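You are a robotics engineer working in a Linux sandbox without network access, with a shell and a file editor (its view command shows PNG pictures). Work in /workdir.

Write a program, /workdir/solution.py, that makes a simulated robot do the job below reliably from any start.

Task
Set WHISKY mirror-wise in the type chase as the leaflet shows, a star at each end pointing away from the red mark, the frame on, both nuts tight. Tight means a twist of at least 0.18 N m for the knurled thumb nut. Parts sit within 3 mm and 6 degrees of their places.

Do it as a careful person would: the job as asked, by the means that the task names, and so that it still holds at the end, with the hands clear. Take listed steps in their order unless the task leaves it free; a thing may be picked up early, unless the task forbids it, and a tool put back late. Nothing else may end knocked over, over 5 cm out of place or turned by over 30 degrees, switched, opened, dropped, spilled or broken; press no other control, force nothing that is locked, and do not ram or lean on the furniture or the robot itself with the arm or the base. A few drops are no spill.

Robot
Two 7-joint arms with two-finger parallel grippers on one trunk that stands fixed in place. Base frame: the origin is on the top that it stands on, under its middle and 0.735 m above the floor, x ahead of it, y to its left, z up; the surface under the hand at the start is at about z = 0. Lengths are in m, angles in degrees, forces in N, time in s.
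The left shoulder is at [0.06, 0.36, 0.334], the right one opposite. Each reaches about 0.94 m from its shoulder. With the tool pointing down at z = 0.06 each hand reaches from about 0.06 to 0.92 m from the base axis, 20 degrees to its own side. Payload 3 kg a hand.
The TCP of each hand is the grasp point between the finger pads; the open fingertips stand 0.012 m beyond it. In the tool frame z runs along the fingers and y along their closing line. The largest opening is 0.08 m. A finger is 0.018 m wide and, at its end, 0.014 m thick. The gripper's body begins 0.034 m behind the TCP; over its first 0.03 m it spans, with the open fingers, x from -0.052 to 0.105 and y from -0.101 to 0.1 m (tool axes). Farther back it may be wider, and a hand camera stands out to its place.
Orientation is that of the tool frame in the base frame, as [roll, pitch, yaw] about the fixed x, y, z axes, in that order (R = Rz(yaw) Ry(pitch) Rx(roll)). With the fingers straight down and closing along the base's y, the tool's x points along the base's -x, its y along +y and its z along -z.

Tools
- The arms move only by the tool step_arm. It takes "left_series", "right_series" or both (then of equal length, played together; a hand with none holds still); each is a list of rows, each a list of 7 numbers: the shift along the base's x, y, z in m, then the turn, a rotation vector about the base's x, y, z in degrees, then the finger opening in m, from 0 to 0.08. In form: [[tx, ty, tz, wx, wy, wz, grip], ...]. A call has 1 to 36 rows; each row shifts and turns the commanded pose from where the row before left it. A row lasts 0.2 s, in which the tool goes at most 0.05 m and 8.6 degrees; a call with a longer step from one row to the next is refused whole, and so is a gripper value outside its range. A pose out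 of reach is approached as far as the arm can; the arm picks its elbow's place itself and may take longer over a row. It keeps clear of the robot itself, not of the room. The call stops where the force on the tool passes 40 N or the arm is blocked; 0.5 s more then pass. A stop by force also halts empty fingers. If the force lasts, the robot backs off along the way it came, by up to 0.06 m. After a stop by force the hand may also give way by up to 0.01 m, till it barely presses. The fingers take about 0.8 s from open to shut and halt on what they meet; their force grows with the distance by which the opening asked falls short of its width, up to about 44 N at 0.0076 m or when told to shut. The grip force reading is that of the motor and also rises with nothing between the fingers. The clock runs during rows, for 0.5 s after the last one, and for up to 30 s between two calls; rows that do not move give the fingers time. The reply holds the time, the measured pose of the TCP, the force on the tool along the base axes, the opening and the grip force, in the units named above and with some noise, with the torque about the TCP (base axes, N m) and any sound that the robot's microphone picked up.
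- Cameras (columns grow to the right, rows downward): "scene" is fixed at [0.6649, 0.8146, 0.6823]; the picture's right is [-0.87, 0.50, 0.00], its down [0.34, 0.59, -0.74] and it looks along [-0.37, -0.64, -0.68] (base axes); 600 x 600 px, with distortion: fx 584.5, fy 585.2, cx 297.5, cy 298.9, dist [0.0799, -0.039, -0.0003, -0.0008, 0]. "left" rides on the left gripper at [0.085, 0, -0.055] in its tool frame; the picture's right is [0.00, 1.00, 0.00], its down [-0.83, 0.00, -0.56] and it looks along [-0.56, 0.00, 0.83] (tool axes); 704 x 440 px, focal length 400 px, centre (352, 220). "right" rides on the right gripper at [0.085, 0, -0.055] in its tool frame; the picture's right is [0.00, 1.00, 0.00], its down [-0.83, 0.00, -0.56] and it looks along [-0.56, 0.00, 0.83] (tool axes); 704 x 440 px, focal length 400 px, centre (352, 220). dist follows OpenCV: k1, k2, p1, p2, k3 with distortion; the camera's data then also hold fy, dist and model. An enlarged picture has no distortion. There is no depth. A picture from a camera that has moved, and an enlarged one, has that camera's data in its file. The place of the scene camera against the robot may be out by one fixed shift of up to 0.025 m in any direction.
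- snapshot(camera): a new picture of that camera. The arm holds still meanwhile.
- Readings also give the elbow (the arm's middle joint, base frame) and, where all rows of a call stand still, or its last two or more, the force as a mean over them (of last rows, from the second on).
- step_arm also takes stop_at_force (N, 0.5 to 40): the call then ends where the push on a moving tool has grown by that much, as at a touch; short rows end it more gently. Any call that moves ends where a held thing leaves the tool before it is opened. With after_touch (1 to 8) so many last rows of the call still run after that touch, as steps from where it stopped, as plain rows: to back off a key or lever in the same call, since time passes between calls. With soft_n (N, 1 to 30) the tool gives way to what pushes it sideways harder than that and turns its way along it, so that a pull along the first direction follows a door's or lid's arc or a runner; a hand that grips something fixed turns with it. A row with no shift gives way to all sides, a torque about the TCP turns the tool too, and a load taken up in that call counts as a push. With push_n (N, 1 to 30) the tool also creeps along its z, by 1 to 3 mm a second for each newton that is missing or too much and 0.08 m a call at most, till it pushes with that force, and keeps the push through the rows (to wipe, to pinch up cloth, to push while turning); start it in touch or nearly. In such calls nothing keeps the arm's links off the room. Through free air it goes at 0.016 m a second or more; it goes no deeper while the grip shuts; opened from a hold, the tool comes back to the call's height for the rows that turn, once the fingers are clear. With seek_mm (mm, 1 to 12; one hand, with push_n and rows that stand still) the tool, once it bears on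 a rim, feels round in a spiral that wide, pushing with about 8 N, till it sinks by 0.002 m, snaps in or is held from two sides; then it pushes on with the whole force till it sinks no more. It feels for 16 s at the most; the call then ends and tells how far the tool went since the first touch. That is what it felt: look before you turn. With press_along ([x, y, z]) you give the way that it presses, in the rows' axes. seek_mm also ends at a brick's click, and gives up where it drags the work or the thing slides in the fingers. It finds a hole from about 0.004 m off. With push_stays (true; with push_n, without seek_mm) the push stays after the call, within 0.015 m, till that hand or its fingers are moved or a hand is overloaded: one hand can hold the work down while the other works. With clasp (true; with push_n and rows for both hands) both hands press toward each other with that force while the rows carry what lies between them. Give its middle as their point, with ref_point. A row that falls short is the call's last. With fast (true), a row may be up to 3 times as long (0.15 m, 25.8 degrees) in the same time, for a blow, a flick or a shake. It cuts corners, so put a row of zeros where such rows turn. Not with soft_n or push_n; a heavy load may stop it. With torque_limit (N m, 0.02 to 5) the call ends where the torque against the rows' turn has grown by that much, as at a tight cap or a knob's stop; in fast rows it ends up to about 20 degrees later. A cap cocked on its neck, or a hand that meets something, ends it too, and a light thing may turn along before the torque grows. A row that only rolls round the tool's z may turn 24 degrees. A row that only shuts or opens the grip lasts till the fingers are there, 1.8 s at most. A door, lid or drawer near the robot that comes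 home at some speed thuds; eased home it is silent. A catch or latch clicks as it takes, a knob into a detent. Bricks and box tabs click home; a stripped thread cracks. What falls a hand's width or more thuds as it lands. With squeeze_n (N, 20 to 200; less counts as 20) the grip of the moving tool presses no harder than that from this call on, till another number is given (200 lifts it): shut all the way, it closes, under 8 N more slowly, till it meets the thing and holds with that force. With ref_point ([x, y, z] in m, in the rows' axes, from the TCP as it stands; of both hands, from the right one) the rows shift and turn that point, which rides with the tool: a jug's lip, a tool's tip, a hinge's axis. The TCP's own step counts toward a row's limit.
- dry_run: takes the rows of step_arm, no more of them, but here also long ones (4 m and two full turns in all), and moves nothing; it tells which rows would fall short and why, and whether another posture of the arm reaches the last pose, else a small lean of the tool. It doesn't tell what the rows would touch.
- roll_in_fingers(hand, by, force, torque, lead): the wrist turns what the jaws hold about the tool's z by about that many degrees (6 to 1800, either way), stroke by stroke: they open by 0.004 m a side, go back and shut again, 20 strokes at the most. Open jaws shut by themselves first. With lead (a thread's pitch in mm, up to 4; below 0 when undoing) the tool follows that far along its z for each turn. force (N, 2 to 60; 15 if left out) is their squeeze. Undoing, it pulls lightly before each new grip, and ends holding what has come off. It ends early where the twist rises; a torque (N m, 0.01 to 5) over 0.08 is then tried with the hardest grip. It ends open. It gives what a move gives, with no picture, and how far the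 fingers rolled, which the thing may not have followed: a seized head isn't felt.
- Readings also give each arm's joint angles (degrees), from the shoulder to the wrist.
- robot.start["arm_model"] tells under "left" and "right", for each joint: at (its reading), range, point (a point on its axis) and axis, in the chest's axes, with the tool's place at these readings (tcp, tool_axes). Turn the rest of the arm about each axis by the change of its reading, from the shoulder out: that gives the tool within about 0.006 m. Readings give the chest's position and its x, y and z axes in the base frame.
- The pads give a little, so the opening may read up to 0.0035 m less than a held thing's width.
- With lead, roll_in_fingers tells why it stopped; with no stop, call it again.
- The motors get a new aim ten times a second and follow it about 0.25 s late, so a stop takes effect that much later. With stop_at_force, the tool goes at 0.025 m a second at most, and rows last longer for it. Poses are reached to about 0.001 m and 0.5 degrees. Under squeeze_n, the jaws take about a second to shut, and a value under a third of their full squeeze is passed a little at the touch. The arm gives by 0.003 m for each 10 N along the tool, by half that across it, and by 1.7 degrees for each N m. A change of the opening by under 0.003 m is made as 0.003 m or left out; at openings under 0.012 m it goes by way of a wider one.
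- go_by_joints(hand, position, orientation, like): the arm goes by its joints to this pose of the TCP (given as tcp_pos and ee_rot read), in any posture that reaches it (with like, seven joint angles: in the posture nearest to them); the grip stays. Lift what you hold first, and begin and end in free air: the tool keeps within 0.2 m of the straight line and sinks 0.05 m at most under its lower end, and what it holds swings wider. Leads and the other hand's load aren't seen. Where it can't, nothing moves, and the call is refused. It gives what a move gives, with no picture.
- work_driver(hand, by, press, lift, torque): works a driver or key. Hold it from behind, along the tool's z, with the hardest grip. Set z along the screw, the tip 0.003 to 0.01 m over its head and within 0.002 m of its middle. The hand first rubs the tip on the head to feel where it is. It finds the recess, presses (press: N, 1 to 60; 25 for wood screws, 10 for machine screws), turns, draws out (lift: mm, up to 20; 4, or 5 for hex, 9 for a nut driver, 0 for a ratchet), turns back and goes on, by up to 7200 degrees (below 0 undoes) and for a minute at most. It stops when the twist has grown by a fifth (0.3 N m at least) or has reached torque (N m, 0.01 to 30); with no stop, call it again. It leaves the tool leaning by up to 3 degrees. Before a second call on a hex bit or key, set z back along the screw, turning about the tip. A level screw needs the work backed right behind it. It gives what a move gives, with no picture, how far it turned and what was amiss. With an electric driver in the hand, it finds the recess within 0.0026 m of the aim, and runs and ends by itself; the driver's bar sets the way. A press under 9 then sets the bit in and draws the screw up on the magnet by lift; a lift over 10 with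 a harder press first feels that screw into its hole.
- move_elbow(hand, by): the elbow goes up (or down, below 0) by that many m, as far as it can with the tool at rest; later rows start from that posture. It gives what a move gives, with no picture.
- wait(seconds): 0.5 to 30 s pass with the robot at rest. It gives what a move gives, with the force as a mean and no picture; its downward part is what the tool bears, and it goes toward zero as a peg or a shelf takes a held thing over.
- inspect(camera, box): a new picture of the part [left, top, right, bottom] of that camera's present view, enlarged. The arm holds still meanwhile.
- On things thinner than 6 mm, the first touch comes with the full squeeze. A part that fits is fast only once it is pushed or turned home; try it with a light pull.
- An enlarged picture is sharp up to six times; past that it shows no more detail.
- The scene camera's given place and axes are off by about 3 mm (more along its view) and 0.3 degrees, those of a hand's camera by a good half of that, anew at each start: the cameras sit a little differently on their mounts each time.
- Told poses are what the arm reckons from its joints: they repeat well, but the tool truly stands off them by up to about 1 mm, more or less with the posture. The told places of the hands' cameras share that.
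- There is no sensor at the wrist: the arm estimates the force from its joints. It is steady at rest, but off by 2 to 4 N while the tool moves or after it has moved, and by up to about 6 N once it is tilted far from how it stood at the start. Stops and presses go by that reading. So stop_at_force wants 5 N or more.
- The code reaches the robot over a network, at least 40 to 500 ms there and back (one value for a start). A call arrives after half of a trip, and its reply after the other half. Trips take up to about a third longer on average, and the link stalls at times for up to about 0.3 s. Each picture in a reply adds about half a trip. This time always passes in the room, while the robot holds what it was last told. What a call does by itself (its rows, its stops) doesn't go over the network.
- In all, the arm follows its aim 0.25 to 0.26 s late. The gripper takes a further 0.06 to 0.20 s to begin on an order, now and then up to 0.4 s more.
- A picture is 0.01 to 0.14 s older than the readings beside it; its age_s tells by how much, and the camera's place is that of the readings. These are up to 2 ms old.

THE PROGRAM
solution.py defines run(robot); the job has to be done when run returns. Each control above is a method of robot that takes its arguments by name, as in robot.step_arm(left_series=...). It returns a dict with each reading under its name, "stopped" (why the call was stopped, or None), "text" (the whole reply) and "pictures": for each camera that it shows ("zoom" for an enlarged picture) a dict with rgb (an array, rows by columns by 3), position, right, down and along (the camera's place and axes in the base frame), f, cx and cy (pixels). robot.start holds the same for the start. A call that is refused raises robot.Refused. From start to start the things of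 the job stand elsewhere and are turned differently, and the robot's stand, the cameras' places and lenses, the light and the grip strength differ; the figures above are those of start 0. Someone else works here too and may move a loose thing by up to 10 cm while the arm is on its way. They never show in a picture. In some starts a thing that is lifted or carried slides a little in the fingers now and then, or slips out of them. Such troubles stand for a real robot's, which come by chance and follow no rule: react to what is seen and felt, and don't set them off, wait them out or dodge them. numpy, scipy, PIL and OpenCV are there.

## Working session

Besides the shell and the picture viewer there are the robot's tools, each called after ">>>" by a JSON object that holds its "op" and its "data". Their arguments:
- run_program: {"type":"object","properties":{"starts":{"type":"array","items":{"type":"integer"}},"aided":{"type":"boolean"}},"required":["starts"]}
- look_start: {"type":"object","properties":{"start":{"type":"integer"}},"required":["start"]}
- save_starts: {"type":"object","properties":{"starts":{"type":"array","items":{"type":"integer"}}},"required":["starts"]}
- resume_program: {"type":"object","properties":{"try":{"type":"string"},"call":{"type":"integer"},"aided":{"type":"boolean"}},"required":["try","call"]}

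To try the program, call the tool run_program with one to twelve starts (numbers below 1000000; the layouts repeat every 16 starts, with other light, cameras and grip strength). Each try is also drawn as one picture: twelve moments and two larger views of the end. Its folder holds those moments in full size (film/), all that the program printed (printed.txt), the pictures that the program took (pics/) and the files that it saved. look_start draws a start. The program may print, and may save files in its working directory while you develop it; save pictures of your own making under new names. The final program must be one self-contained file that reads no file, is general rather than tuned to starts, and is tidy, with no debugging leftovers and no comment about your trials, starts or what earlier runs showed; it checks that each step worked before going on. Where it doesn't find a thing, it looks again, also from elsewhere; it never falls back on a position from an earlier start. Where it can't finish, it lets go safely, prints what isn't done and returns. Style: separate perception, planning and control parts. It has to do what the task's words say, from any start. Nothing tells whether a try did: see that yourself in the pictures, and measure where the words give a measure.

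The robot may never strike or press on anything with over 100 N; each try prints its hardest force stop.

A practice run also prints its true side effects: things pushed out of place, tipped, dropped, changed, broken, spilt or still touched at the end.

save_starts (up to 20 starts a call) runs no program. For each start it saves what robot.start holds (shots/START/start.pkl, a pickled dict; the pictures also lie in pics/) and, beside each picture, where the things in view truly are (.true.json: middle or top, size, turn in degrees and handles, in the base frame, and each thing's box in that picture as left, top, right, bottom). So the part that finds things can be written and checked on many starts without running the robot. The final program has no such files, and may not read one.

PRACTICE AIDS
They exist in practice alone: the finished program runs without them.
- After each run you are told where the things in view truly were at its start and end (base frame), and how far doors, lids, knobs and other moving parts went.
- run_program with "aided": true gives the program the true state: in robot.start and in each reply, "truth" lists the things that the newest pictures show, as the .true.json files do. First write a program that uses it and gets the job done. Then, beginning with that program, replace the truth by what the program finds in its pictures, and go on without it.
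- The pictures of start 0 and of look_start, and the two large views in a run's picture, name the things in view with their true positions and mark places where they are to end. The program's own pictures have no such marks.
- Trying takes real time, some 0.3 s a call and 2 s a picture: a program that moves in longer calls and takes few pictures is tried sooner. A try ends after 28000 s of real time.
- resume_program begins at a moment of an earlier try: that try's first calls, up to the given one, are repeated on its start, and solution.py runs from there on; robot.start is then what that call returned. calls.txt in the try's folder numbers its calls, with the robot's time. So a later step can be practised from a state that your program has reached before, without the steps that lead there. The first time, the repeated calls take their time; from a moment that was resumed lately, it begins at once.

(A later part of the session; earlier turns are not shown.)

```bash
cd /workdir; cat src/c_planning.py
```

```text
# ======================================================================================
# Planning
# ======================================================================================

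CAMERA_DOWN = 34.0       # the pitch at which a hand's camera looks straight down
CAMERA = pose_of(85, 0, -55, pitch=-CAMERA_DOWN) @ pose_of(yaw=90)    # in the tool's axes
HOVER = 100.0            # height of the TCP for close looks and for travel
FRAME_GRIP_X = 22.0      # the frame is held off its middle, so that one end of its window is in view
STROKE = 80.0            # a nut is turned by this much at a time, so the fingers miss the stars
NUT_GRIP = 15.8          # height of the TCP over the underside of a nut
FINGER_WIDTH, FINGER_TIP = 18.0, 12.0
MOST_GRASPS = 24         # so many grasps on one part are put to the robot

# How far a hand may tip. That brings its forearm low, and the right one lies across the top.
STEEPEST = {"left": 75, "right": 48}

# A way to hold a part: the tool's pose in the part's axes before the fingers shut and after,
# their opening before and after, and how awkward it is.
Grip = namedtuple("Grip", "aim hold opening width cost")

# A grip by one hand on a part at a pose, and whether the part can then go straight to its place.
Grasp = namedtuple("Grasp", "side pose grip direct")

# A way to leave a load on the top: how poor it is, and the tool's pitch and height.
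Release = namedtuple("Release", "cost pitch height")


def tool_pose(position, heading, pitch=0.0):
    """The tool pointing down; heading is the way its camera looks, and pitch lifts the camera."""
    return pose_of(*position, yaw=heading) @ pose_of(pitch=180 + pitch)


def heading_of(tool):
    return np.degrees(np.arctan2(-tool[0, 1], tool[1, 1]))


def pitch_of(tool):
    return np.degrees(np.arctan2(tool[2, 0], -tool[2, 2]))


def camera_over(x, y, z, heading, pitch=CAMERA_DOWN):
    """The tool's pose that puts its camera at a place."""
    return tool_pose((x, y, z), heading, pitch) @ pose_of(*-CAMERA[:3, 3])


class Kinematics:
    """One arm's joints, from the robot's own model. It plans with the elbow upright."""

    def __init__(self, model, chest, tool):
        self.home, self.limits = np.array(model["at"], float), np.array(model["range"], float)
        self.points = transform(chest, 1000 * np.array(model["point"]))
        self.axes = np.array(model["axis"]) @ chest[:3, :3].T
        self.axes /= np.linalg.norm(self.axes, axis=1, keepdims=True)
        self.tool, self.shoulder = tool, self.points[1]
        self.roll_sense = -np.sign(self.axes[6] @ tool[:3, 2])
        self.limits[3, 0] = max(self.limits[3, 0], 32.0)    # short of the stretched arm

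    def forward(self, joints):
        """The tool's pose, and a point and the direction of each joint's axis."""
        turns = Rotation.from_rotvec(self.axes * (joints - self.home)[:, None], degrees=True).as_matrix()
        motion, points, axes = np.eye(4), [], []
        for point, axis, turn in zip(self.points, self.axes, turns):
            points.append(motion[:3, :3] @ point + motion[:3, 3])
            axes.append(motion[:3, :3] @ axis)
            link = np.eye(4)
            link[:3, :3], link[:3, 3] = turn, point - turn @ point
            motion = motion @ link
        return motion @ self.tool, np.array(points), np.array(axes)

    def polar(self, tool):
        """Bearing and distance of a pose from the shoulder, seen from above."""
        x, y = tool[:2, 3] - self.shoulder[:2]
        return np.degrees(np.arctan2(y, x)), np.hypot(x, y)

    def posture(self, goal):
        """Joint angles for a pose, or None."""
        swing = wrap(self.polar(goal)[0] - self.polar(self.tool)[0])
        joints = self.home.copy()
        joints[0] += np.sign(self.axes[0, 2]) * swing
        joints[6] += self.roll_sense * wrap(heading_of(goal) - heading_of(self.tool) - swing)
        for _ in range(25):
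            tool, points, axes = self.forward(joints)
            miss = np.r_[difference(tool, goal), -joints[2]]
            if np.abs(miss).max() < 0.2:
                middle = self.limits[6].mean()
                joints[6] = middle + wrap(joints[6] - middle)
                return joints
            slopes = np.vstack([np.radians(np.cross(axes, tool[:3, 3] - points).T), axes.T, np.eye(7)[2]])
            change = np.linalg.solve(slopes.T @ slopes + 1e-3 * np.eye(7), slopes.T @ miss)
            joints += change * min(1.0, 25 / np.abs(change).max())
        return None

    def roll_room(self, goal):
        """How far the wrist's last joint stays from its stops at a pose."""
        joints = self.posture(goal)
        return -1.0 if joints is None else min(joints[6] - self.limits[6, 0], self.limits[6, 1] - joints[6])

    def room(self, goal):
        """How far the joints stay from their limits at a pose; below 0 it is out of reach."""
        joints = self.posture(goal)
        if joints is None:
            return -1.0
        room = np.minimum(joints - self.limits[:, 0], self.limits[:, 1] - joints)
        room[3] *= 5     # the elbow may fold nearly all the way
        room[6] -= 8     # the wrist must not come near its stop
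        return float(room.min())


def surface_points(box, spacing):
    spans = [np.linspace(low, high, int(np.ceil((high - low) / spacing)) + 1)
             for low, high in zip(box.low, box.high)]
    points = np.stack(np.meshgrid(*spans), axis=-1).reshape(-1, 3)
    return transform(box.pose, points[np.any((points == box.low) | (points == box.high), axis=1)])


@lru_cache(maxsize=None)
def hand_points(opening):
    """Points on the fingers, the gripper, its camera and the wrist, in the tool's axes."""
    tool = np.eye(4)
    body = [block(tool, 44, 202, -34, -103), block(tool, 30, 34, -45, -82, x=-37),
            block(tool, 90, 32, -49, -85, x=67), block(tool, 100, 100, -108, -250)]
    return np.vstack([surface_points(box, 5) for box in finger_boxes(tool, opening)]
                     + [surface_points(box, 15) for box in body])


def gap_between(points, boxes):
    """The least distance from some points to some boxes."""
    middle = points.mean(axis=0)
    radius, gap = np.linalg.norm(points - middle, axis=1).max(), 100.0

    def distances(box, points):
        local = transform(inverse(box.pose), points)
        return np.linalg.norm(np.maximum(np.maximum(box.low - local, local - box.high), 0), axis=-1)

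    for box in boxes:
        if distances(box, middle) < radius + gap:
            gap = min(gap, distances(box, points).min())
    return gap


class Scene:
    """What is known of the things on the top."""

    def __init__(self, shoulders):
        self.chase = self.leaflet = self.rest = None
        self.loose = []      # parts that are yet to be fitted
        self.tried = []      # places where a fallen part has been put down before
        self.standing = [shoulder[:2] for shoulder in shoulders]    # places known to be on the top
        self.pillars = [(np.zeros(2), 70.0, 0.0)]    # the robot's own body: axis, radius, lower end
        self.pillars += [(shoulder[:2], *size) for shoulder in shoulders for size in ((100.0, 0.0), (135.0, 235.0))]

    def parts(self, but=()):
        parts = [self.chase, self.leaflet, self.rest, *self.loose]
        parts += members_of(self.chase) if self.chase else []
        return [part for part in parts if part and part not in but]

    def boxes(self, but=()):
        return all_boxes(self.parts(but))

    def strangers(self, parts):
        """Those of some parts that stand where nothing was known to be."""
        return [part for part in parts if gap_between(part.pose[None, :3, 3], self.boxes()) > 8]

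    def clearance(self, tool, opening, but=(), held=None):
        """How near the hand, with what it holds, comes to the top and to the things on it."""
        points = transform(tool, hand_points(round(opening)))
        if held:
            load = boxes_of(Part(held.kind, tool @ held.pose))
            points = np.vstack([points, *(surface_points(box, 8) for box in load)])
        return min(points[:, 2].min() + 5, gap_between(points, self.boxes(but)))

    def body_gap(self, tool):
        """How near the hand comes to the robot's own body."""
        points = transform(tool, hand_points(80))
        return min(np.maximum(np.linalg.norm(points[:, :2] - axis, axis=1) - radius, low - points[:, 2]).min()
                   for axis, radius, low in self.pillars)


def slot_of(index):
    """The pose of a type in the chase's axes, with the line packed against the right end."""
    taken = sum(TYPE_WIDTH[kind] for kind in LINE[:index])
    x = POCKET[0] / 2 - taken - TYPE_WIDTH[LINE[index]] / 2
    return pose_of(x, 0, POCKET_FLOOR)


def plan_members():
    """All that goes into the chase, in the leaflet's order."""
    return [*(Part(kind, slot_of(index)) for index, kind in enumerate(LINE)),
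            Part("frame", pose_of(0.3, 0, FRAME_SEAT)),
            *(Part("nut", pose_of(side * STUD_X, 0, NUT_SEAT)) for side in (1, -1))]


def swing_between(arm, start, goal, roll, lead):
    """Poses on an arc round the shoulder, with the wrist turning the way that its stop allows.

    With a lead of 1 the wrist turns first, with -1 last, and with 0 all the way along.
    """
    (bearing, radius), (end_bearing, end_radius) = arm.polar(start), arm.polar(goal)
    swing = wrap(end_bearing - bearing)
    expected = swing + arm.roll_sense * (arm.posture(goal)[6] - roll)
    turn = expected + wrap(heading_of(goal) - heading_of(start) - expected)
    first = np.array([bearing, radius, start[2, 3], heading_of(start), pitch_of(start)])
    change = np.array([swing, end_radius - radius, goal[2, 3] - start[2, 3], turn,
                       pitch_of(goal) - pitch_of(start)])
    poses = []
    for share in np.linspace(0, 1, 13)[1:-1]:
        shares = share + lead * min(share, 1 - share) * np.array([-1, -1, -1, 1, 1])
        bearing, radius, z, heading, pitch = first + shares * change
        spot = transform(pose_of(*arm.shoulder[:2], z, yaw=bearing), (radius, 0, 0))
        poses.append(tool_pose(spot, heading, pitch))
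    return [start, *poses, goal]


def backed_out(scene, tool, distance):
    """A pose that is near the robot's body, moved out toward the chase."""
    if scene.chase is None or scene.body_gap(tool) > 40:
        return tool
    way = (scene.chase.pose - tool)[:2, 3]
    return pose_of(*distance * way / np.linalg.norm(way)) @ tool


def plan_routes(arm, scene, start, roll, goal, opening, held=None):
    """Ways from one pose to another that miss the things on the top; each is a list of legs.

    In the last ones a tipped hand is first set upright.
    """
    allowed = min(12.0, *(scene.clearance(end, opening, held=held) - 1 for end in (start, goal)))
    cramped = min(scene.body_gap(start), scene.body_gap(goal)) <= 40
    starts = [start] + [tool_pose(start[:3, 3], heading_of(start))] * int(abs(pitch_of(start)) > 10)
    for begin, distance, lead in product(starts, (0, 70, 140) if cramped else (0,), (0, 1, -1)):
        for height in (HOVER - 5, 160, 240, 330):
            first, last = (at_height(end, max(end[2, 3], height)) for end in (begin, goal))
            ends = [backed_out(scene, end, distance) for end in (first, last)]
            if arm.posture(ends[1]) is None:
                continue
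            arc = [first, *swing_between(arm, *ends, roll, lead), last]
            if all(arm.room(pose) > -0.5 for pose in arc[3:-2:2]) and all(
                    scene.clearance(pose, opening, held=held) >= allowed for pose in arc):
                yield [[start, first], arc, [last, goal]]
                break


@lru_cache(maxsize=None)
def grips_for(kind):
    """The ways to hold an upright part. A type that is taken askew turns as the fingers shut."""
    if kind == "frame":
        tools = [pose_of(yaw=yaw) @ tool_pose((-FRAME_GRIP_X, 0, 14), 0) for yaw in (0, 180)]
        return [Grip(tool, tool, FRAME[1] + 18, FRAME[1], 0) for tool in tools]
    grips = []
    for pitch, play in product((0, 15, -15, 30, -30, 45, -45), (18, 8)):
        cost = abs(pitch) + 18 - play
        if kind == "nut":
            tools = [tool_pose((0, 0, NUT_GRIP + abs(pitch) / 15), turn, pitch) for turn in (0, 180)]
            grips += [Grip(tool, tool, 2 * NUT_RADIUS + play, 2 * NUT_RADIUS, cost) for tool in tools]
            continue
        for heading, skew in product((0, 180, 90, 270), (0, 22, -22)):
            sizes = (BODY_DEPTH, TYPE_WIDTH[kind])
            width, length = sizes[::-1] if heading % 180 else sizes
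            # The fingers must not stand out on the side where the type's neighbour will be.
            reach = FINGER_WIDTH / 2 + FINGER_TIP * np.sin(np.radians(abs(pitch))) + 2.5
            x = min(0.0, length / 2 - reach) if abs(pitch) < 20 and not heading % 180 else 0.0
            tool = tool_pose((x, 0, 32), heading, pitch)
            span = width * np.cos(np.radians(skew)) + length * np.sin(np.radians(abs(skew)))
            grips.append(Grip(pose_of(yaw=skew) @ tool, tool, span + play, width,
                              cost + 2 * abs(skew) + 5 * bool(heading % 180)))
    return grips


def handles_of(part):
    """Where a fallen part can be pinched.

    Each handle is a pose in the part's axes that closes along y, the width there, and how far
    over it the TCP may be.
    """
    if part.kind == "frame":
        rail = (FRAME[1] - WINDOW[1]) / 2
        places = product((0, 30, -30, 65, -65), (0, (FRAME[1] - rail) / 2, (rail - FRAME[1]) / 2))
        return [(pose_of(x, y, FRAME[2] / 2), rail if y else FRAME[1], 11.5) for x, y in places
                if y or abs(part.pose[2, 1]) < 0.2]
    if part.kind == "nut":
        uphill = np.degrees(np.arctan2(part.pose[2, 1], part.pose[2, 0]))
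        turns = range(0, 180, 10) if abs(part.pose[2, 2]) > 0.95 else (0,)
        return [(pose_of(z=NUT_HEIGHT / 2, roll=90), NUT_HEIGHT, 20)] + [
            (pose_of(z=NUT_HEIGHT - 4, yaw=uphill + turn), 2 * NUT_RADIUS, 12) for turn in turns]
    width, handles = TYPE_WIDTH[part.kind], []
    for z, depth in ((31, BODY_DEPTH), (22, BODY_DEPTH), (6, FOOT_DEPTH), (0, FOOT_DEPTH)):
        handles += [(pose_of(z=z), depth, 8 + width / 2), (pose_of(z=z, yaw=90), width, 8 + depth / 2)]
    aside = np.cross(part.pose[2, :3], UP)    # level and across the type
    return handles + [(pose_of(*shift * aside[:2], GLYPH_TOP / 2, roll=90), GLYPH_TOP, 12)
                      for shift in (0, 6, -6)]


@lru_cache(maxsize=None)
def hand_depth(pitch, roll=0, opening=50):
    """How far a tipped hand reaches below its TCP."""
    tool = tool_pose((0, 0, 0), 0, pitch) @ pose_of(roll=roll)
    return -transform(tool, hand_points(opening))[:, 2].min()


def grips_for_fallen(part):
    """Ways to hold a part only to move it. It squares itself to the fingers as they shut."""
    tips, plays = list(product((0, -12, -25, 25, 46), [0])), (16, 7)
    if part.kind == "frame":
        tips, plays = list(product([0], (0, 5, -5, 10, -10))), (6,)
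    own = boxes_of(Part(part.kind, np.eye(4))) if part.kind in GLYPHS else []
    grips = []
    for (handle, width, most), turn, (pitch, roll) in product(handles_of(part), (0, 180), tips):
        place = part.pose @ handle @ pose_of(yaw=turn)
        tool = tool_pose(place[:3, 3], heading_of(place), pitch) @ pose_of(roll=roll)
        squaring = np.cross(place[:3, 1], tool[:3, 1])
        slope = np.linalg.norm(squaring)
        least = max(0, hand_depth(pitch, roll, round(width + 8)) + 1 - place[2, 3])
        if slope > 0.72 or least > most:
            continue
        squared = stepped(place, np.r_[0, 0, 0, np.degrees(squaring)]) @ inverse(place) @ part.pose
        for rise in np.linspace(least, most, 2 + int((most - least) / 6)):
            aim, hold = (inverse(pose) @ raised(tool, rise) for pose in (part.pose, squared))
            if gap_between(transform(hold, hand_points(round(width + 2))), own) > 0.2:
                off_middle = np.linalg.norm(hold[:3, 3] - middle_of(part.kind))
                cost = 16 + abs(pitch) / 3 + abs(roll) + 60 * slope + 2 * rise + off_middle / 2
                grips += [Grip(aim, hold, width + play + 0.5 * width * slope, width, cost - play)
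                          for play in plays]
    return grips


def reach_at(arm, tool):
    """The joints' room at a pose and at the hovering height over it."""
    room = arm.room(tool)
    return min(room, arm.room(at_height(tool, HOVER))) if room > 0 else room


def spares_leaflet(scene, tool):
    """Whether the forearm, which comes low when the hand tips, stays well before the leaflet."""
    return abs(pitch_of(tool)) < 32 or transform(inverse(scene.leaflet.pose) @ tool, (0, 0, -210))[1] < -200


def room_to_fit(arm, kind, goal, grip):
    """The joints' room while a part that is held in some way is fitted at a pose."""
    if abs(grip[1, 1]) < 0.9 or abs(pitch_of(grip)) > (1 if kind == "nut" else 20):
        return -1.0
    turns = (-STROKE / 2, STROKE / 2) if kind == "nut" else (0,)
    return min(reach_at(arm, goal @ pose_of(yaw=turn) @ grip) for turn in turns)


def plan_nut_grip(arms, pose):
    """The hand that best turns a nut on its stud, and its tool's pose."""
    grips = [tool_pose((0, 0, NUT_GRIP), heading) for heading in (0, 180)]
    side, grip = max(product(arms, grips),
                     key=lambda way: min(40, room_to_fit(arms[way[0]], "nut", pose, way[1])))
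    return side, pose @ grip


def finger_overhang(kind, grip):
    """How far the fingers stand out from a type on the side where its neighbour will be."""
    reach = FINGER_WIDTH / 2 + FINGER_TIP * abs(grip[0, 2])
    return grip[0, 3] + reach - TYPE_WIDTH[kind] / 2


def is_well_held(kind, grip):
    """Whether a part can be fitted as it sits in the fingers."""
    if kind in GLYPHS:
        return abs(pitch_of(grip)) < 25 and finger_overhang(kind, grip) < 1 and 26 < grip[2, 3] < 43
    if kind == "nut":
        return abs(pitch_of(grip)) < 12 and abs(grip[0, 3]) < 6 and 10 < grip[2, 3] < 22
    return abs(pitch_of(grip)) < 15 and grip[2, 3] > 11


def plan_release(held, steepest):
    """How to leave a load on the top: upright if may be, or else on its side."""
    pitches = np.r_[np.arange(-39, steepest + 1, 3), round(pitch_of(inverse(held.pose)))]
    pitches = np.clip(pitches, -min(50, steepest), steepest)
    up = np.column_stack([np.sin(np.radians(pitches)), 0 * pitches, -np.cos(np.radians(pitches))])
    under = -(up @ np.vstack([corners_of(box) for box in boxes_of(held)]).T).min(axis=1)
    drop = np.maximum(0, np.array([hand_depth(pitch) for pitch in pitches]) + 1.5 - under)
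    tilt = np.degrees(np.arccos(np.clip(up @ held.pose[:3, 2], -1, 1)))
    rights_itself = tilt < (50 if held.kind == "nut" else 17)
    costs = np.where(rights_itself, tilt / (3 if held.kind == "nut" else 1), 80 + 40 * (abs(tilt - 90) > 12))
    costs = costs + np.abs(pitches) / 10 + 2 * drop + 100 * (drop > 15)
    return Release(*min(zip(costs, pitches, under + drop)))


def plan_grasps(arms, scene, part, place, easy=False):
    """The ways to take a part, or only the easy ones, best first.

    The best ones bring it straight to its place or, if it has fallen, let it be stood up.
    """
    on_rest = part.kind == "frame" and not part.fallen and part.pose[2, 3] > REST[2] / 2
    ways = [] if part.fallen else [(grip, twins_of(part), place) for grip in grips_for(part.kind)]
    if part.fallen or part.kind == "frame" and not (on_rest or easy):
        ways += [(grip, [part.pose], None) for grip in grips_for_fallen(part)]
    beside = (part, scene.rest) if on_rest else (part,)
    least_room, least_body_gap = (12, 10) if easy else (4, -60)
    ranked = []
    for (grip, poses, goal), side in product(ways, arms):
        cost, end_room = grip.cost, -1.0
        if part.fallen:
            cost += 3 * plan_release(Part(part.kind, inverse(grip.hold)), STEEPEST[side]).cost
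        if easy and cost > (100 if part.fallen else 1):
            continue
        if goal is not None:
            end_room = room_to_fit(arms[side], part.kind, scene.chase.pose @ goal, grip.hold)
        for pose in poses:
            tool = pose @ grip.aim
            room = reach_at(arms[side], tool)
            if room < least_room or part.fallen and not spares_leaflet(scene, tool):
                continue
            gap = min(scene.clearance(at_height(tool, z), grip.opening, but=beside)
                      for z in np.linspace(tool[2, 3], HOVER, 3))
            body_gap = min(scene.body_gap(tool), scene.body_gap(at_height(tool, HOVER)))
            if gap < 1.5 or body_gap < least_body_gap:
                continue
            worth = min(room, 30) / 2 + 3 * min(gap, 12) - cost
            worth += (30 if part.fallen else 8) * (side == "left")
            worth += min(body_gap, 20) + (4 * body_gap - 100) * (body_gap < 0)
            worth += (end_room > 15) * (100 + min(end_room, 30) / 2)
            ranked.append((worth, Grasp(side, pose, grip, end_room > 15)))
    return [grasp for _, grasp in sorted(ranked, key=lambda pair: -pair[0])[:MOST_GRASPS]]


def plan_pick(arms, scene, kind, place):
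    """Parts to take, each with a grasp, best first.

    Any fallen part comes first, then the parts of a kind, and at last their neighbours, which
    may be in the way.
    """
    def ways(part, place=None):
        return list(product([part], plan_grasps(arms, scene, part, place)))

    yield from chain(*(ways(part) for part in scene.loose if part.fallen))
    parts = sorted((part for part in scene.loose if part.kind == kind), key=lambda part: -part.score)
    parts = sorted(parts[:2 if kind in ("star", "nut") else 1],
                   key=lambda part: apart(part.pose, scene.chase.pose @ place))
    plans = [ways(part, place) for part in parts if not part.fallen]
    yield from chain(*sorted(filter(None, plans), key=lambda plan: not plan[0][1].direct))
    for part in parts:
        for other in sorted(scene.loose, key=lambda other: apart(other.pose, part.pose)):
            if (other not in parts and other.kind in (*GLYPHS, "nut")
                    and apart(other.pose, part.pose) < 120):
                yield from ways(other)


def plan_looks(arm, chase):
    """Three poses over one spot of the chase, with the wrist turned differently."""
    bearing, turns = arm.polar(chase)[0], (-70, 0, 70)
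    spot = max((transform(chase, (x, 0, HOVER)) for x in (0, 40, 80)),
               key=lambda spot: min(30, arm.room(tool_pose(spot, bearing))))
    looks = [[tool_pose(spot, yaw_of(chase) + across + turn) for turn in turns] for across in (90, -90)]
    return max(looks, key=lambda tools: min(map(arm.roll_room, tools)))


def free_spots(arms, scene):
    """Places on the top that are well clear of everything, the handiest first."""
    middle = pose_of(*np.mean([arm.shoulder for arm in arms.values()], axis=0))
    ranked = []
    for x, y in product(range(-320, 321, 40), range(-280, 1, 40)):
        spot = scene.chase.pose @ pose_of(x, y)
        gap = gap_between(spot[None, :3, 3], scene.boxes())
        if gap >= 30 and on_top(scene, spot):
            tried = any(apart(spot, other) < 60 for other in scene.tried)
            way = apart(spot, scene.chase.pose) + apart(spot, middle) / 2
            ranked.append(((tried, gap < 50, way), spot))
    return [spot for _, spot in sorted(ranked, key=lambda pair: pair[0])]


def plan_set_downs(arms, scene, side, held, place):
    """Poses of the tool that leave a load on the top; at first those that suit the next step."""
    def tools(steepest):
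        _, pitch, height = plan_release(held, steepest)
        offset = transform(tool_pose((0, 0, 0), 0, pitch) @ held.pose, middle_of(held.kind))
        for spot, turn in product(free_spots(arms, scene), (0, 180, 45, 225, -45, 135, 90, 270)):
            over = pose_of(*spot[:2, 3], yaw=arms[side].polar(spot)[0] + turn)
            tool = over @ tool_pose((*-offset[:2], height), 0, pitch)
            if (spares_leaflet(scene, tool) and reach_at(arms[side], tool) >= 20
                    and scene.body_gap(at_height(tool, HOVER)) >= 20
                    and scene.clearance(raised(tool, 5), 50, held=held) >= 7):
                yield tool

    def suits(tool):
        part = Part(held.kind, tool @ held.pose, fallen=True)
        if tilt_of(part.pose) > 60:
            return bool(plan_grasps(arms, scene, part, None, easy=True))
        grasps = plan_grasps(arms, scene, standing(held, tool), place, easy=True)
        return any(grasp.direct or place is None for grasp in grasps[:1])

    yield from islice(filter(suits, islice(tools(STEEPEST[side]), 150)), 8)
    yield from islice(tools(STEEPEST[side]), 0, 60, 3)
    yield from islice(tools(15), 0, 60, 3)


def standing(held, tool):
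    """An upright load as it stands on the top when it is let go."""
    pose = tool @ held.pose
    return Part(held.kind, pose_of(*pose[:2, 3], yaw=yaw_of(pose)))


def on_top(scene, spot):
    """Whether a spot lies among the places where things were seen to stand."""
    corners = cv2.convexHull(np.array(scene.standing, np.float32))
    return cv2.pointPolygonTest(corners, tuple(map(float, spot[:2, 3])), True) > 0
```

```bash
cd /workdir; cat src/d_control.py; cat src/dev.py
```

```text
# ======================================================================================
# Control
# ======================================================================================

MOST_ROWS = 36
STILL = np.zeros(6)
LIGHT_SQUEEZE, FULL_SQUEEZE = 25.0, 200.0


class Setback(Exception):
    """A step did not work, but may be tried again."""


class NoWay(Setback):
    """A hand cannot get to a pose, but is in free air."""


class Dropped(Setback):
    """The held part has left the fingers."""


class Stuck(Exception):
    """The job cannot be finished."""


def steps_along(poses, shift, turn):
    """Eased steps along a line of poses, none longer than shift and turn."""
    moves = [difference(a, b) for a, b in zip(poses, poses[1:])]
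    costs = [max(np.linalg.norm(move[:3]) / shift, np.linalg.norm(move[3:]) / turn, 1e-6) for move in moves]
    marks = np.r_[0, np.cumsum(costs)]
    if marks[-1] < 0.02:
        return []
    count = int(np.ceil(marks[-1] + 0.7))
    speeds = np.minimum(1, np.minimum(np.arange(count) + 0.7, np.arange(count)[::-1] + 0.6))
    path = [poses[0]]
    for mark in np.cumsum(speeds) / speeds.sum() * marks[-1]:
        leg = min(np.searchsorted(marks, mark), len(moves)) - 1
        path.append(stepped(poses[leg], moves[leg] * (mark - marks[leg]) / costs[leg]))
    return [difference(a, b) for a, b in zip(path, path[1:])]


def roll_steps(angle, pace, sink):
    count = max(1, int(np.ceil(abs(angle) / pace)))
    return [np.array([0, 0, -sink, 0, 0, angle]) / count] * count


class Hand:
    """One arm with its gripper and camera. Both hands share the newest readings."""

    def __init__(self, robot, side, readings):
        self.robot, self.side, self.readings = robot, side, readings
        chest = np.eye(4)
        chest[:3, :3] = np.transpose(readings["chest axes"])
        chest[:3, 3] = 1000 * np.array(readings["chest position"])
        self.arm = Kinematics(readings["arm_model"][side], chest, self.pose)
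        picture = readings["pictures"][side]
        self.size, self.focal = np.array(picture["rgb"].shape[1::-1]), picture["f"]
        self.opening = 80.0
        self.mount, self.calibrated = np.eye(4), False
        self.held, self.held_width = None, 0.0    # the held part has its pose in the tool's axes

    def read(self, name):
        return self.readings[f"{self.side}_{name}"]

    @property
    def pose(self):
        return pose_of(*1000 * np.array(self.read("tcp_pos")), *self.read("ee_rot"))

    @property
    def width(self):
        return 1000 * self.read("width")

    def rows(self, steps, openings=None):
        openings = openings or [self.opening] * len(steps)
        return [[*map(float, step[:3] / 1000), *map(float, step[3:]), opening / 1000]
                for step, opening in zip(steps, openings)]

    def send(self, steps, openings=None, **options):
        """Play steps; the answer is why they were stopped, or None."""
        rows, stopped = self.rows(steps, openings), None
        while rows and not stopped:
            reply = self.robot.step_arm(**{f"{self.side}_series": rows[:MOST_ROWS]}, **options)
            self.readings.update(reply)
            rows, stopped = rows[MOST_ROWS:], reply["stopped"]
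            if self.held and self.width < self.held_width - 4:
                kind, self.held = self.held.kind, None
                raise Dropped(f"the {kind} slipped out of the fingers")
        return stopped

    def can_follow(self, poses):
        """Ask the robot whether the arm can go through some poses."""
        steps = [difference(a, b) for a, b in zip([self.pose, *poses], poses)]
        reply = self.robot.dry_run(**{f"{self.side}_series": self.rows(steps)})
        return not reply.get(f"{self.side} hand would fall short")

    def follow(self, legs):
        """Travel through free air, coming to rest at the end of each leg."""
        steps = []
        for leg in legs:
            part = steps_along(leg, 35.0, 7.5)
            steps += part + [STILL] * bool(part)
        stopped = self.send(steps + [STILL])
        miss = difference(self.pose, legs[-1][-1])
        if stopped:
            raise Setback(f"the {self.side} hand was stopped on its way")
        if np.linalg.norm(miss[:3]) > 8 or np.linalg.norm(miss[3:]) > 4:
            raise NoWay(f"the {self.side} hand fell short of where it was to go")

    def elbow_aside(self):
        """Whether the elbow has swung well out of the upright plane through shoulder and hand."""
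        plane = pose_of(*self.arm.shoulder, yaw=self.arm.polar(self.pose)[0])
        return abs(transform(inverse(plane), 1000 * np.array(self.read("elbow")))[1]) > 90

    def raise_elbow(self):
        if self.elbow_aside():
            with suppress(self.robot.Refused):
                self.readings.update(self.robot.move_elbow(hand=self.side, by=0.3))

    def go_by(self, legs):
        """Follow a route. An elbow that the robot has swung aside is raised as soon as may be."""
        self.raise_elbow()
        poses = [pose for leg in legs for pose in leg[1:]]
        if self.elbow_aside():
            while poses and self.elbow_aside():
                piece, poses = poses[:4], poses[4:]
                self.follow([[self.pose, *piece]])
                self.raise_elbow()
            legs = [[self.pose, *poses]]
        if poses:
            self.follow(legs)
            self.raise_elbow()

    def feel_to(self, goal, pace=4.0, force=8.0):
        """Go straight and slowly to a pose; the answer is whether something stopped the hand."""
        steps = steps_along([self.pose, goal], pace, 2.0)
        return bool(steps) and bool(self.send(steps + [STILL], stop_at_force=force))

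    def settle(self, goal, shift=0.25, turn=0.3, rounds=4):
        """Work off the error that friction in the joints leaves.

        The error that may stay is shift along the closing line and turn about the vertical;
        every other way it is twice as much.
        """
        limits = np.array([2 * shift, shift, 2 * shift, 2 * turn, 2 * turn, turn])
        level = pose_of(yaw=heading_of(goal))[:3, :3]
        for _ in range(rounds):
            miss = difference(self.pose, goal)
            if np.all(np.abs(miss.reshape(2, 3) @ level).ravel() <= limits):
                break
            step = miss - np.clip(miss / 2, -0.35, 0.35)
            if self.send([step / 4] * 4 + [STILL], stop_at_force=8.0):
                break

    def lift(self, z=HOVER):
        if self.pose[2, 3] < z - 2:
            self.send(steps_along([self.pose, at_height(self.pose, z)], 15.0, 5.0) + [STILL])

    def open(self, opening):
        self.held, self.opening = None, float(min(opening, 80.0))
        self.send([STILL])

    def shut(self):
        self.opening = 0.0
        self.send([STILL, STILL], squeeze_n=FULL_SQUEEZE)

    def seek(self, reach):
        """Feel round in a small spiral till the load sinks into place."""
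        self.send([STILL] * 3, push_n=6.0, seek_mm=reach)

    def twist(self, angle, pace, torque, sink=0.0):
        """Turn clockwise about the vertical; the answer is whether the twist stopped the hand."""
        return bool(self.send(roll_steps(-angle, pace, sink) + [STILL], torque_limit=torque))

    def regrip(self, heading, opening, rise=0.0):
        """Open the fingers, turn the wrist back to a heading, and shut them again lightly."""
        steps = roll_steps(wrap(heading - heading_of(self.pose)), 8.0 if rise else 21.0, -rise)
        self.opening = 0.0
        self.send([STILL, *steps, STILL, STILL], [opening] * (len(steps) + 2) + [0.0],
                  squeeze_n=LIGHT_SQUEEZE)

    def tighten(self, angle, torque):
        """Turn with the hardest grip and end open; the answer is whether the torque was reached."""
        reply = self.robot.roll_in_fingers(hand=self.side, by=angle, force=60, torque=torque,
                                           lead=NUT_PITCH)
        self.readings.update(reply)
        self.opening = self.width
        return "torque asked" in (reply["stopped"] or "")

    def load(self):
        """The held part in the base frame."""
        return Part(self.held.kind, self.pose @ self.held.pose)

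    def view_of(self, picture):
        return View(picture, self.mount, finger_boxes(self.pose, self.width + 1), self.calibrated)

    def enlarged(self, low, high):
        box = [int(round(value)) for value in (*low, *high)]
        return self.robot.inspect(camera=self.side, box=box)["pictures"]["zoom"]

    def look(self):
        return self.view_of(self.robot.snapshot(camera=self.side)["pictures"][self.side])

    def look_sharply(self):
        """The whole view at twice the size, joined from its four quarters."""
        half = self.size // 2
        tiles = [[self.enlarged(half * (column, row), half * (column + 1, row + 1))
                  for column in (0, 1)] for row in (0, 1)]
        rgb = np.vstack([np.hstack([tile["rgb"] for tile in row]) for row in tiles])
        return self.view_of(dict(tiles[0][0], rgb=rgb))
# ---------------- development hooks (not part of the final program)
import pickle, sys, traceback, time
np.set_printoptions(precision=2, suppress=True, linewidth=200)
LOG = dict(views=[], fits=[], states={}); DEV = dict(truth=[], job=None)

import builtins
_LINES = []
def _log(*a): _LINES.append(' '.join(map(str, a)))
def print(*a):
    _log('PRINT', *a); builtins.print(*a)
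def _who(n=2):
    f = sys._getframe(n); names = []
    while f and len(names) < 3:
        if not f.f_code.co_name.startswith(('_', '<')): names.append(f.f_code.co_name)
        f = f.f_back
    return '<'.join(names)
def _tname(t):
    n = t['name']
    if 'star' in n and 'type' in n: return 'star'
    if 'letter' in n: return n.split()[2].upper()
    for k in ('rest', 'chase', 'frame', 'nut', 'leaflet'):
        if k in n: return k
def _tpose(t):
    k = _tname(t); p = pose_of(t['centre'][0]*1e3, t['centre'][1]*1e3, t['foot_top_z'][0]*1e3, yaw=t['yaw'])
    return p @ pose_of(y={'chase': -11, 'leaflet': -96.5}.get(k, 0))
def _six(d): return np.r_[d[:3, 3], Rotation.from_matrix(d[:3, :3]).as_euler('xyz', degrees=True)]
def _vs_truth(kind, pose):
    c = [t for t in DEV['truth'] if _tname(t) == kind]
    if not c: return ''
    t = min(c, key=lambda t: apart(_tpose(t), pose)); d = _six(inverse(_tpose(t)) @ pose)
    n = 360/PERIOD.get(kind, 360); d[5] = wrap(n*d[5])/n
    return f"truth {d[0]:.1f} {d[1]:.1f} {d[2]:.1f} yaw {d[5]:.1f} tilt {t['tilt']}"
def _flat(p): return p and (p.kind, None if p.pose is None else p.pose.copy(), p.score, [_flat(m) for m in p.members], p.fallen)
def _part(f): return f and Part(f[0], f[1], f[2], tuple(map(_part, f[3])), *f[4:])
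def _state(j):
    s = j.scene
    return dict(working=j.hand.side, chase=_flat(s.chase), leaflet=_flat(s.leaflet), rest=_flat(s.rest), loose=[_flat(p) for p in s.loose], standing=list(s.standing),
        hands={k: dict(mount=h.mount, calibrated=h.calibrated, opening=h.opening, held=_flat(h.held), held_width=h.held_width) for k, h in j.hands.items()})
def resumed(robot):
    import base64
    opts = [pickle.loads(base64.b64decode(r)) for r in RESUMES]; now = dict(robot.start)
    if len(opts) > 1:
        at = lambda T: np.array([t['centre'] for t in T if _tname(t) == 'leaflet'][0]); here = at(robot.snapshot(camera='scene')['truth'])
        opts.sort(key=lambda o: np.linalg.norm(at(o[1]['truth']) - here))
    st, start = opts[0]; LOG['start'] = dict(start)
    start['pictures'] = {k: dict(f=f, rgb=np.zeros((440, 704, 3))) for k, f in start['pictures'].items()}
    robot.start = start; j = Job(robot); s = j.scene; j.hand = j.hands[st['working']]
    j.hands['left'].readings.update(now); j.hands['left'].readings.update(robot.wait(seconds=0.5))
    s.chase, s.leaflet, s.rest, s.loose, s.standing = _part(st['chase']), _part(st['leaflet']), _part(st['rest']), [_part(p) for p in st['loose']], st['standing']
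    for k, h in j.hands.items(): vars(h).update(st['hands'][k], held=_part(st['hands'][k]['held']))
    return j
class _Robot:
    def __init__(s, r): s.r = r; s.start = r.start; s.Refused = r.Refused; s.n = 0
    def __getattr__(s, name):
        def call(**kw):
            if DEV['job']: LOG['states'][s.n] = _state(DEV['job'])
            try: rep = getattr(s.r, name)(**kw)
            finally: s.n += 1
            if name == 'dry_run' and any('fall short' in k and v for k, v in rep.items()): _log(f'#{s.n} DRY', len(list(kw.values())[0]), rep['text'][:420].replace('\n', ' | '))
            if rep.get('truth') is not None: DEV['truth'] = rep['truth']
            if rep.get('pictures'): DEV['pic'] = list(rep['pictures'].values())[0]
            return rep
        return call
_send = Hand.send
def _dev_send(self, steps, openings=None, **o):
    r = '!'
    try:
        r = _send(self, steps, openings, **o); return r
    finally:
        p = self.pose; rel = ''
        ch = DEV['job'].scene.chase if DEV['job'] else None
        if ch is not None and self.held is not None: rel = f"load@chase {_six(inverse(ch.pose) @ self.load().pose)}"
        if r == '!' and 'truth' in self.robot.start:
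            t0 = self.robot.r.wait(seconds=1.0); self.robot.n += 1
            rep = self.robot.snapshot(camera='scene'); _log('DROPTRUTH', [(_tname(t), np.round(np.array(t['centre'])*1e3).astype(int).tolist(), t['tilt']) for t in rep['truth'] if t['tilt'] > 3 or np.hypot(t['centre'][0]*1e3-p[0,3], t['centre'][1]*1e3-p[1,3]) < 120])
        _log(f"#{self.robot.n} {self.readings['clock']:.0f}s {self.side[0]} {_who()} n{len(steps)} {p[:3,3]} h{heading_of(p):.1f} p{pitch_of(p):.1f} F{self.read('force')} Tz{self.read('torque')[2]} w{self.width:.1f} q{np.round(self.read('joint angles')).astype(int).tolist()} {rel} {r or ''}")
Hand.send = _dev_send
_look = Hand.view_of
def _dev_look(self, picture):
    v = _look(self, picture); v.id = len(LOG['views']); pic = dict(picture)
    pic['png'] = cv2.imencode('.png', np.ascontiguousarray(pic.pop('rgb')), [cv2.IMWRITE_PNG_COMPRESSION, 1])[1].tobytes()
    LOG['views'].append(dict(pic=pic, who=_who(), side=self.side, tool=self.pose, width=self.width, mount=self.mount, truth=DEV['truth'], call=self.robot.n,
        held=self.held and (self.held.kind, self.held.pose.copy()), hidden=[tuple(b) for b in v.hidden_by]))
    _log(f"#{self.robot.n} view {v.id} {_who()} f{v.focal:.0f}")
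    return v
Hand.view_of = _dev_look
_fit = fit_edges
def fit_edges(views, part, spread, boxes=(), **kw):
    r = _fit(views, part, spread, boxes, **kw); who = _who()
    if not who.startswith(('find_', 'is_up', 'fit_fallen')) or 'find_frame' in who:
        LOG['fits'].append(dict(views=[v.id for v in views], kind=part.kind, pose=part.pose.copy(), spread=spread, boxes=[tuple(b) for b in boxes], kw=kw, who=who, out=r.pose, support=r.support,
            members=[(m.kind, m.pose) for m in getattr(part, 'members', ())]))
        _log(f"   fit{len(LOG['fits'])-1} {part.kind} {who} move {_six(inverse(part.pose) @ r.pose)} support {r.support} {_vs_truth(part.kind, r.pose)}")
    return r
_calibrate = calibrate
def calibrate(*a):
    r = _calibrate(*a); _log('   mount', _six(r[0])); return r
_survey = Job.survey
def _dev_survey(self, *a, **k):
    try: return _survey(self, *a, **k)
    finally:
        s = self.scene
        for p in [s.chase, s.leaflet, *s.loose]:
            if p: _log(f"   seen {p.kind}{' FALLEN' * p.fallen} {p.score:.2f} {_six(p.pose)} {_vs_truth(p.kind, p.pose)}")
Job.survey = _dev_survey
_init = Job.__init__
def _dev_init(self, robot): _init(self, robot); DEV['job'] = self
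Job.__init__ = _dev_init
_run = run
def run(robot):
    DEV['truth'] = robot.start.get('truth') or []; t = time.time()
    if 'RESUMES' not in globals(): LOG['start'] = dict(robot.start, pictures={k: p['f'] for k, p in robot.start['pictures'].items()})
    try: globals().get('experiment', _run)(_Robot(robot))
    except Exception: print(traceback.format_exc())
    if DEV['job']:
        LOG['states']['end'] = _state(DEV['job'])
        for p in DEV['job'].scene.chase.members if DEV['job'].scene.chase else (): _log('fitted', p.kind, p.pose is not None and _six(p.pose))
    _log('real time', round(time.time()-t), 'cpu', round(time.process_time()))
    open('log.txt', 'w').write('\n'.join(_LINES)+'\n')
    pickle.dump(LOG, open('log.pkl', 'wb'))

def _nutyaw(hand):
    ts=[t for t in DEV['truth'] if _tname(t)=='nut']
    return ts and min(ts,key=lambda t:np.hypot(t['centre'][0]*1e3-hand.pose[0,3],t['centre'][1]*1e3-hand.pose[1,3]))['yaw']
```

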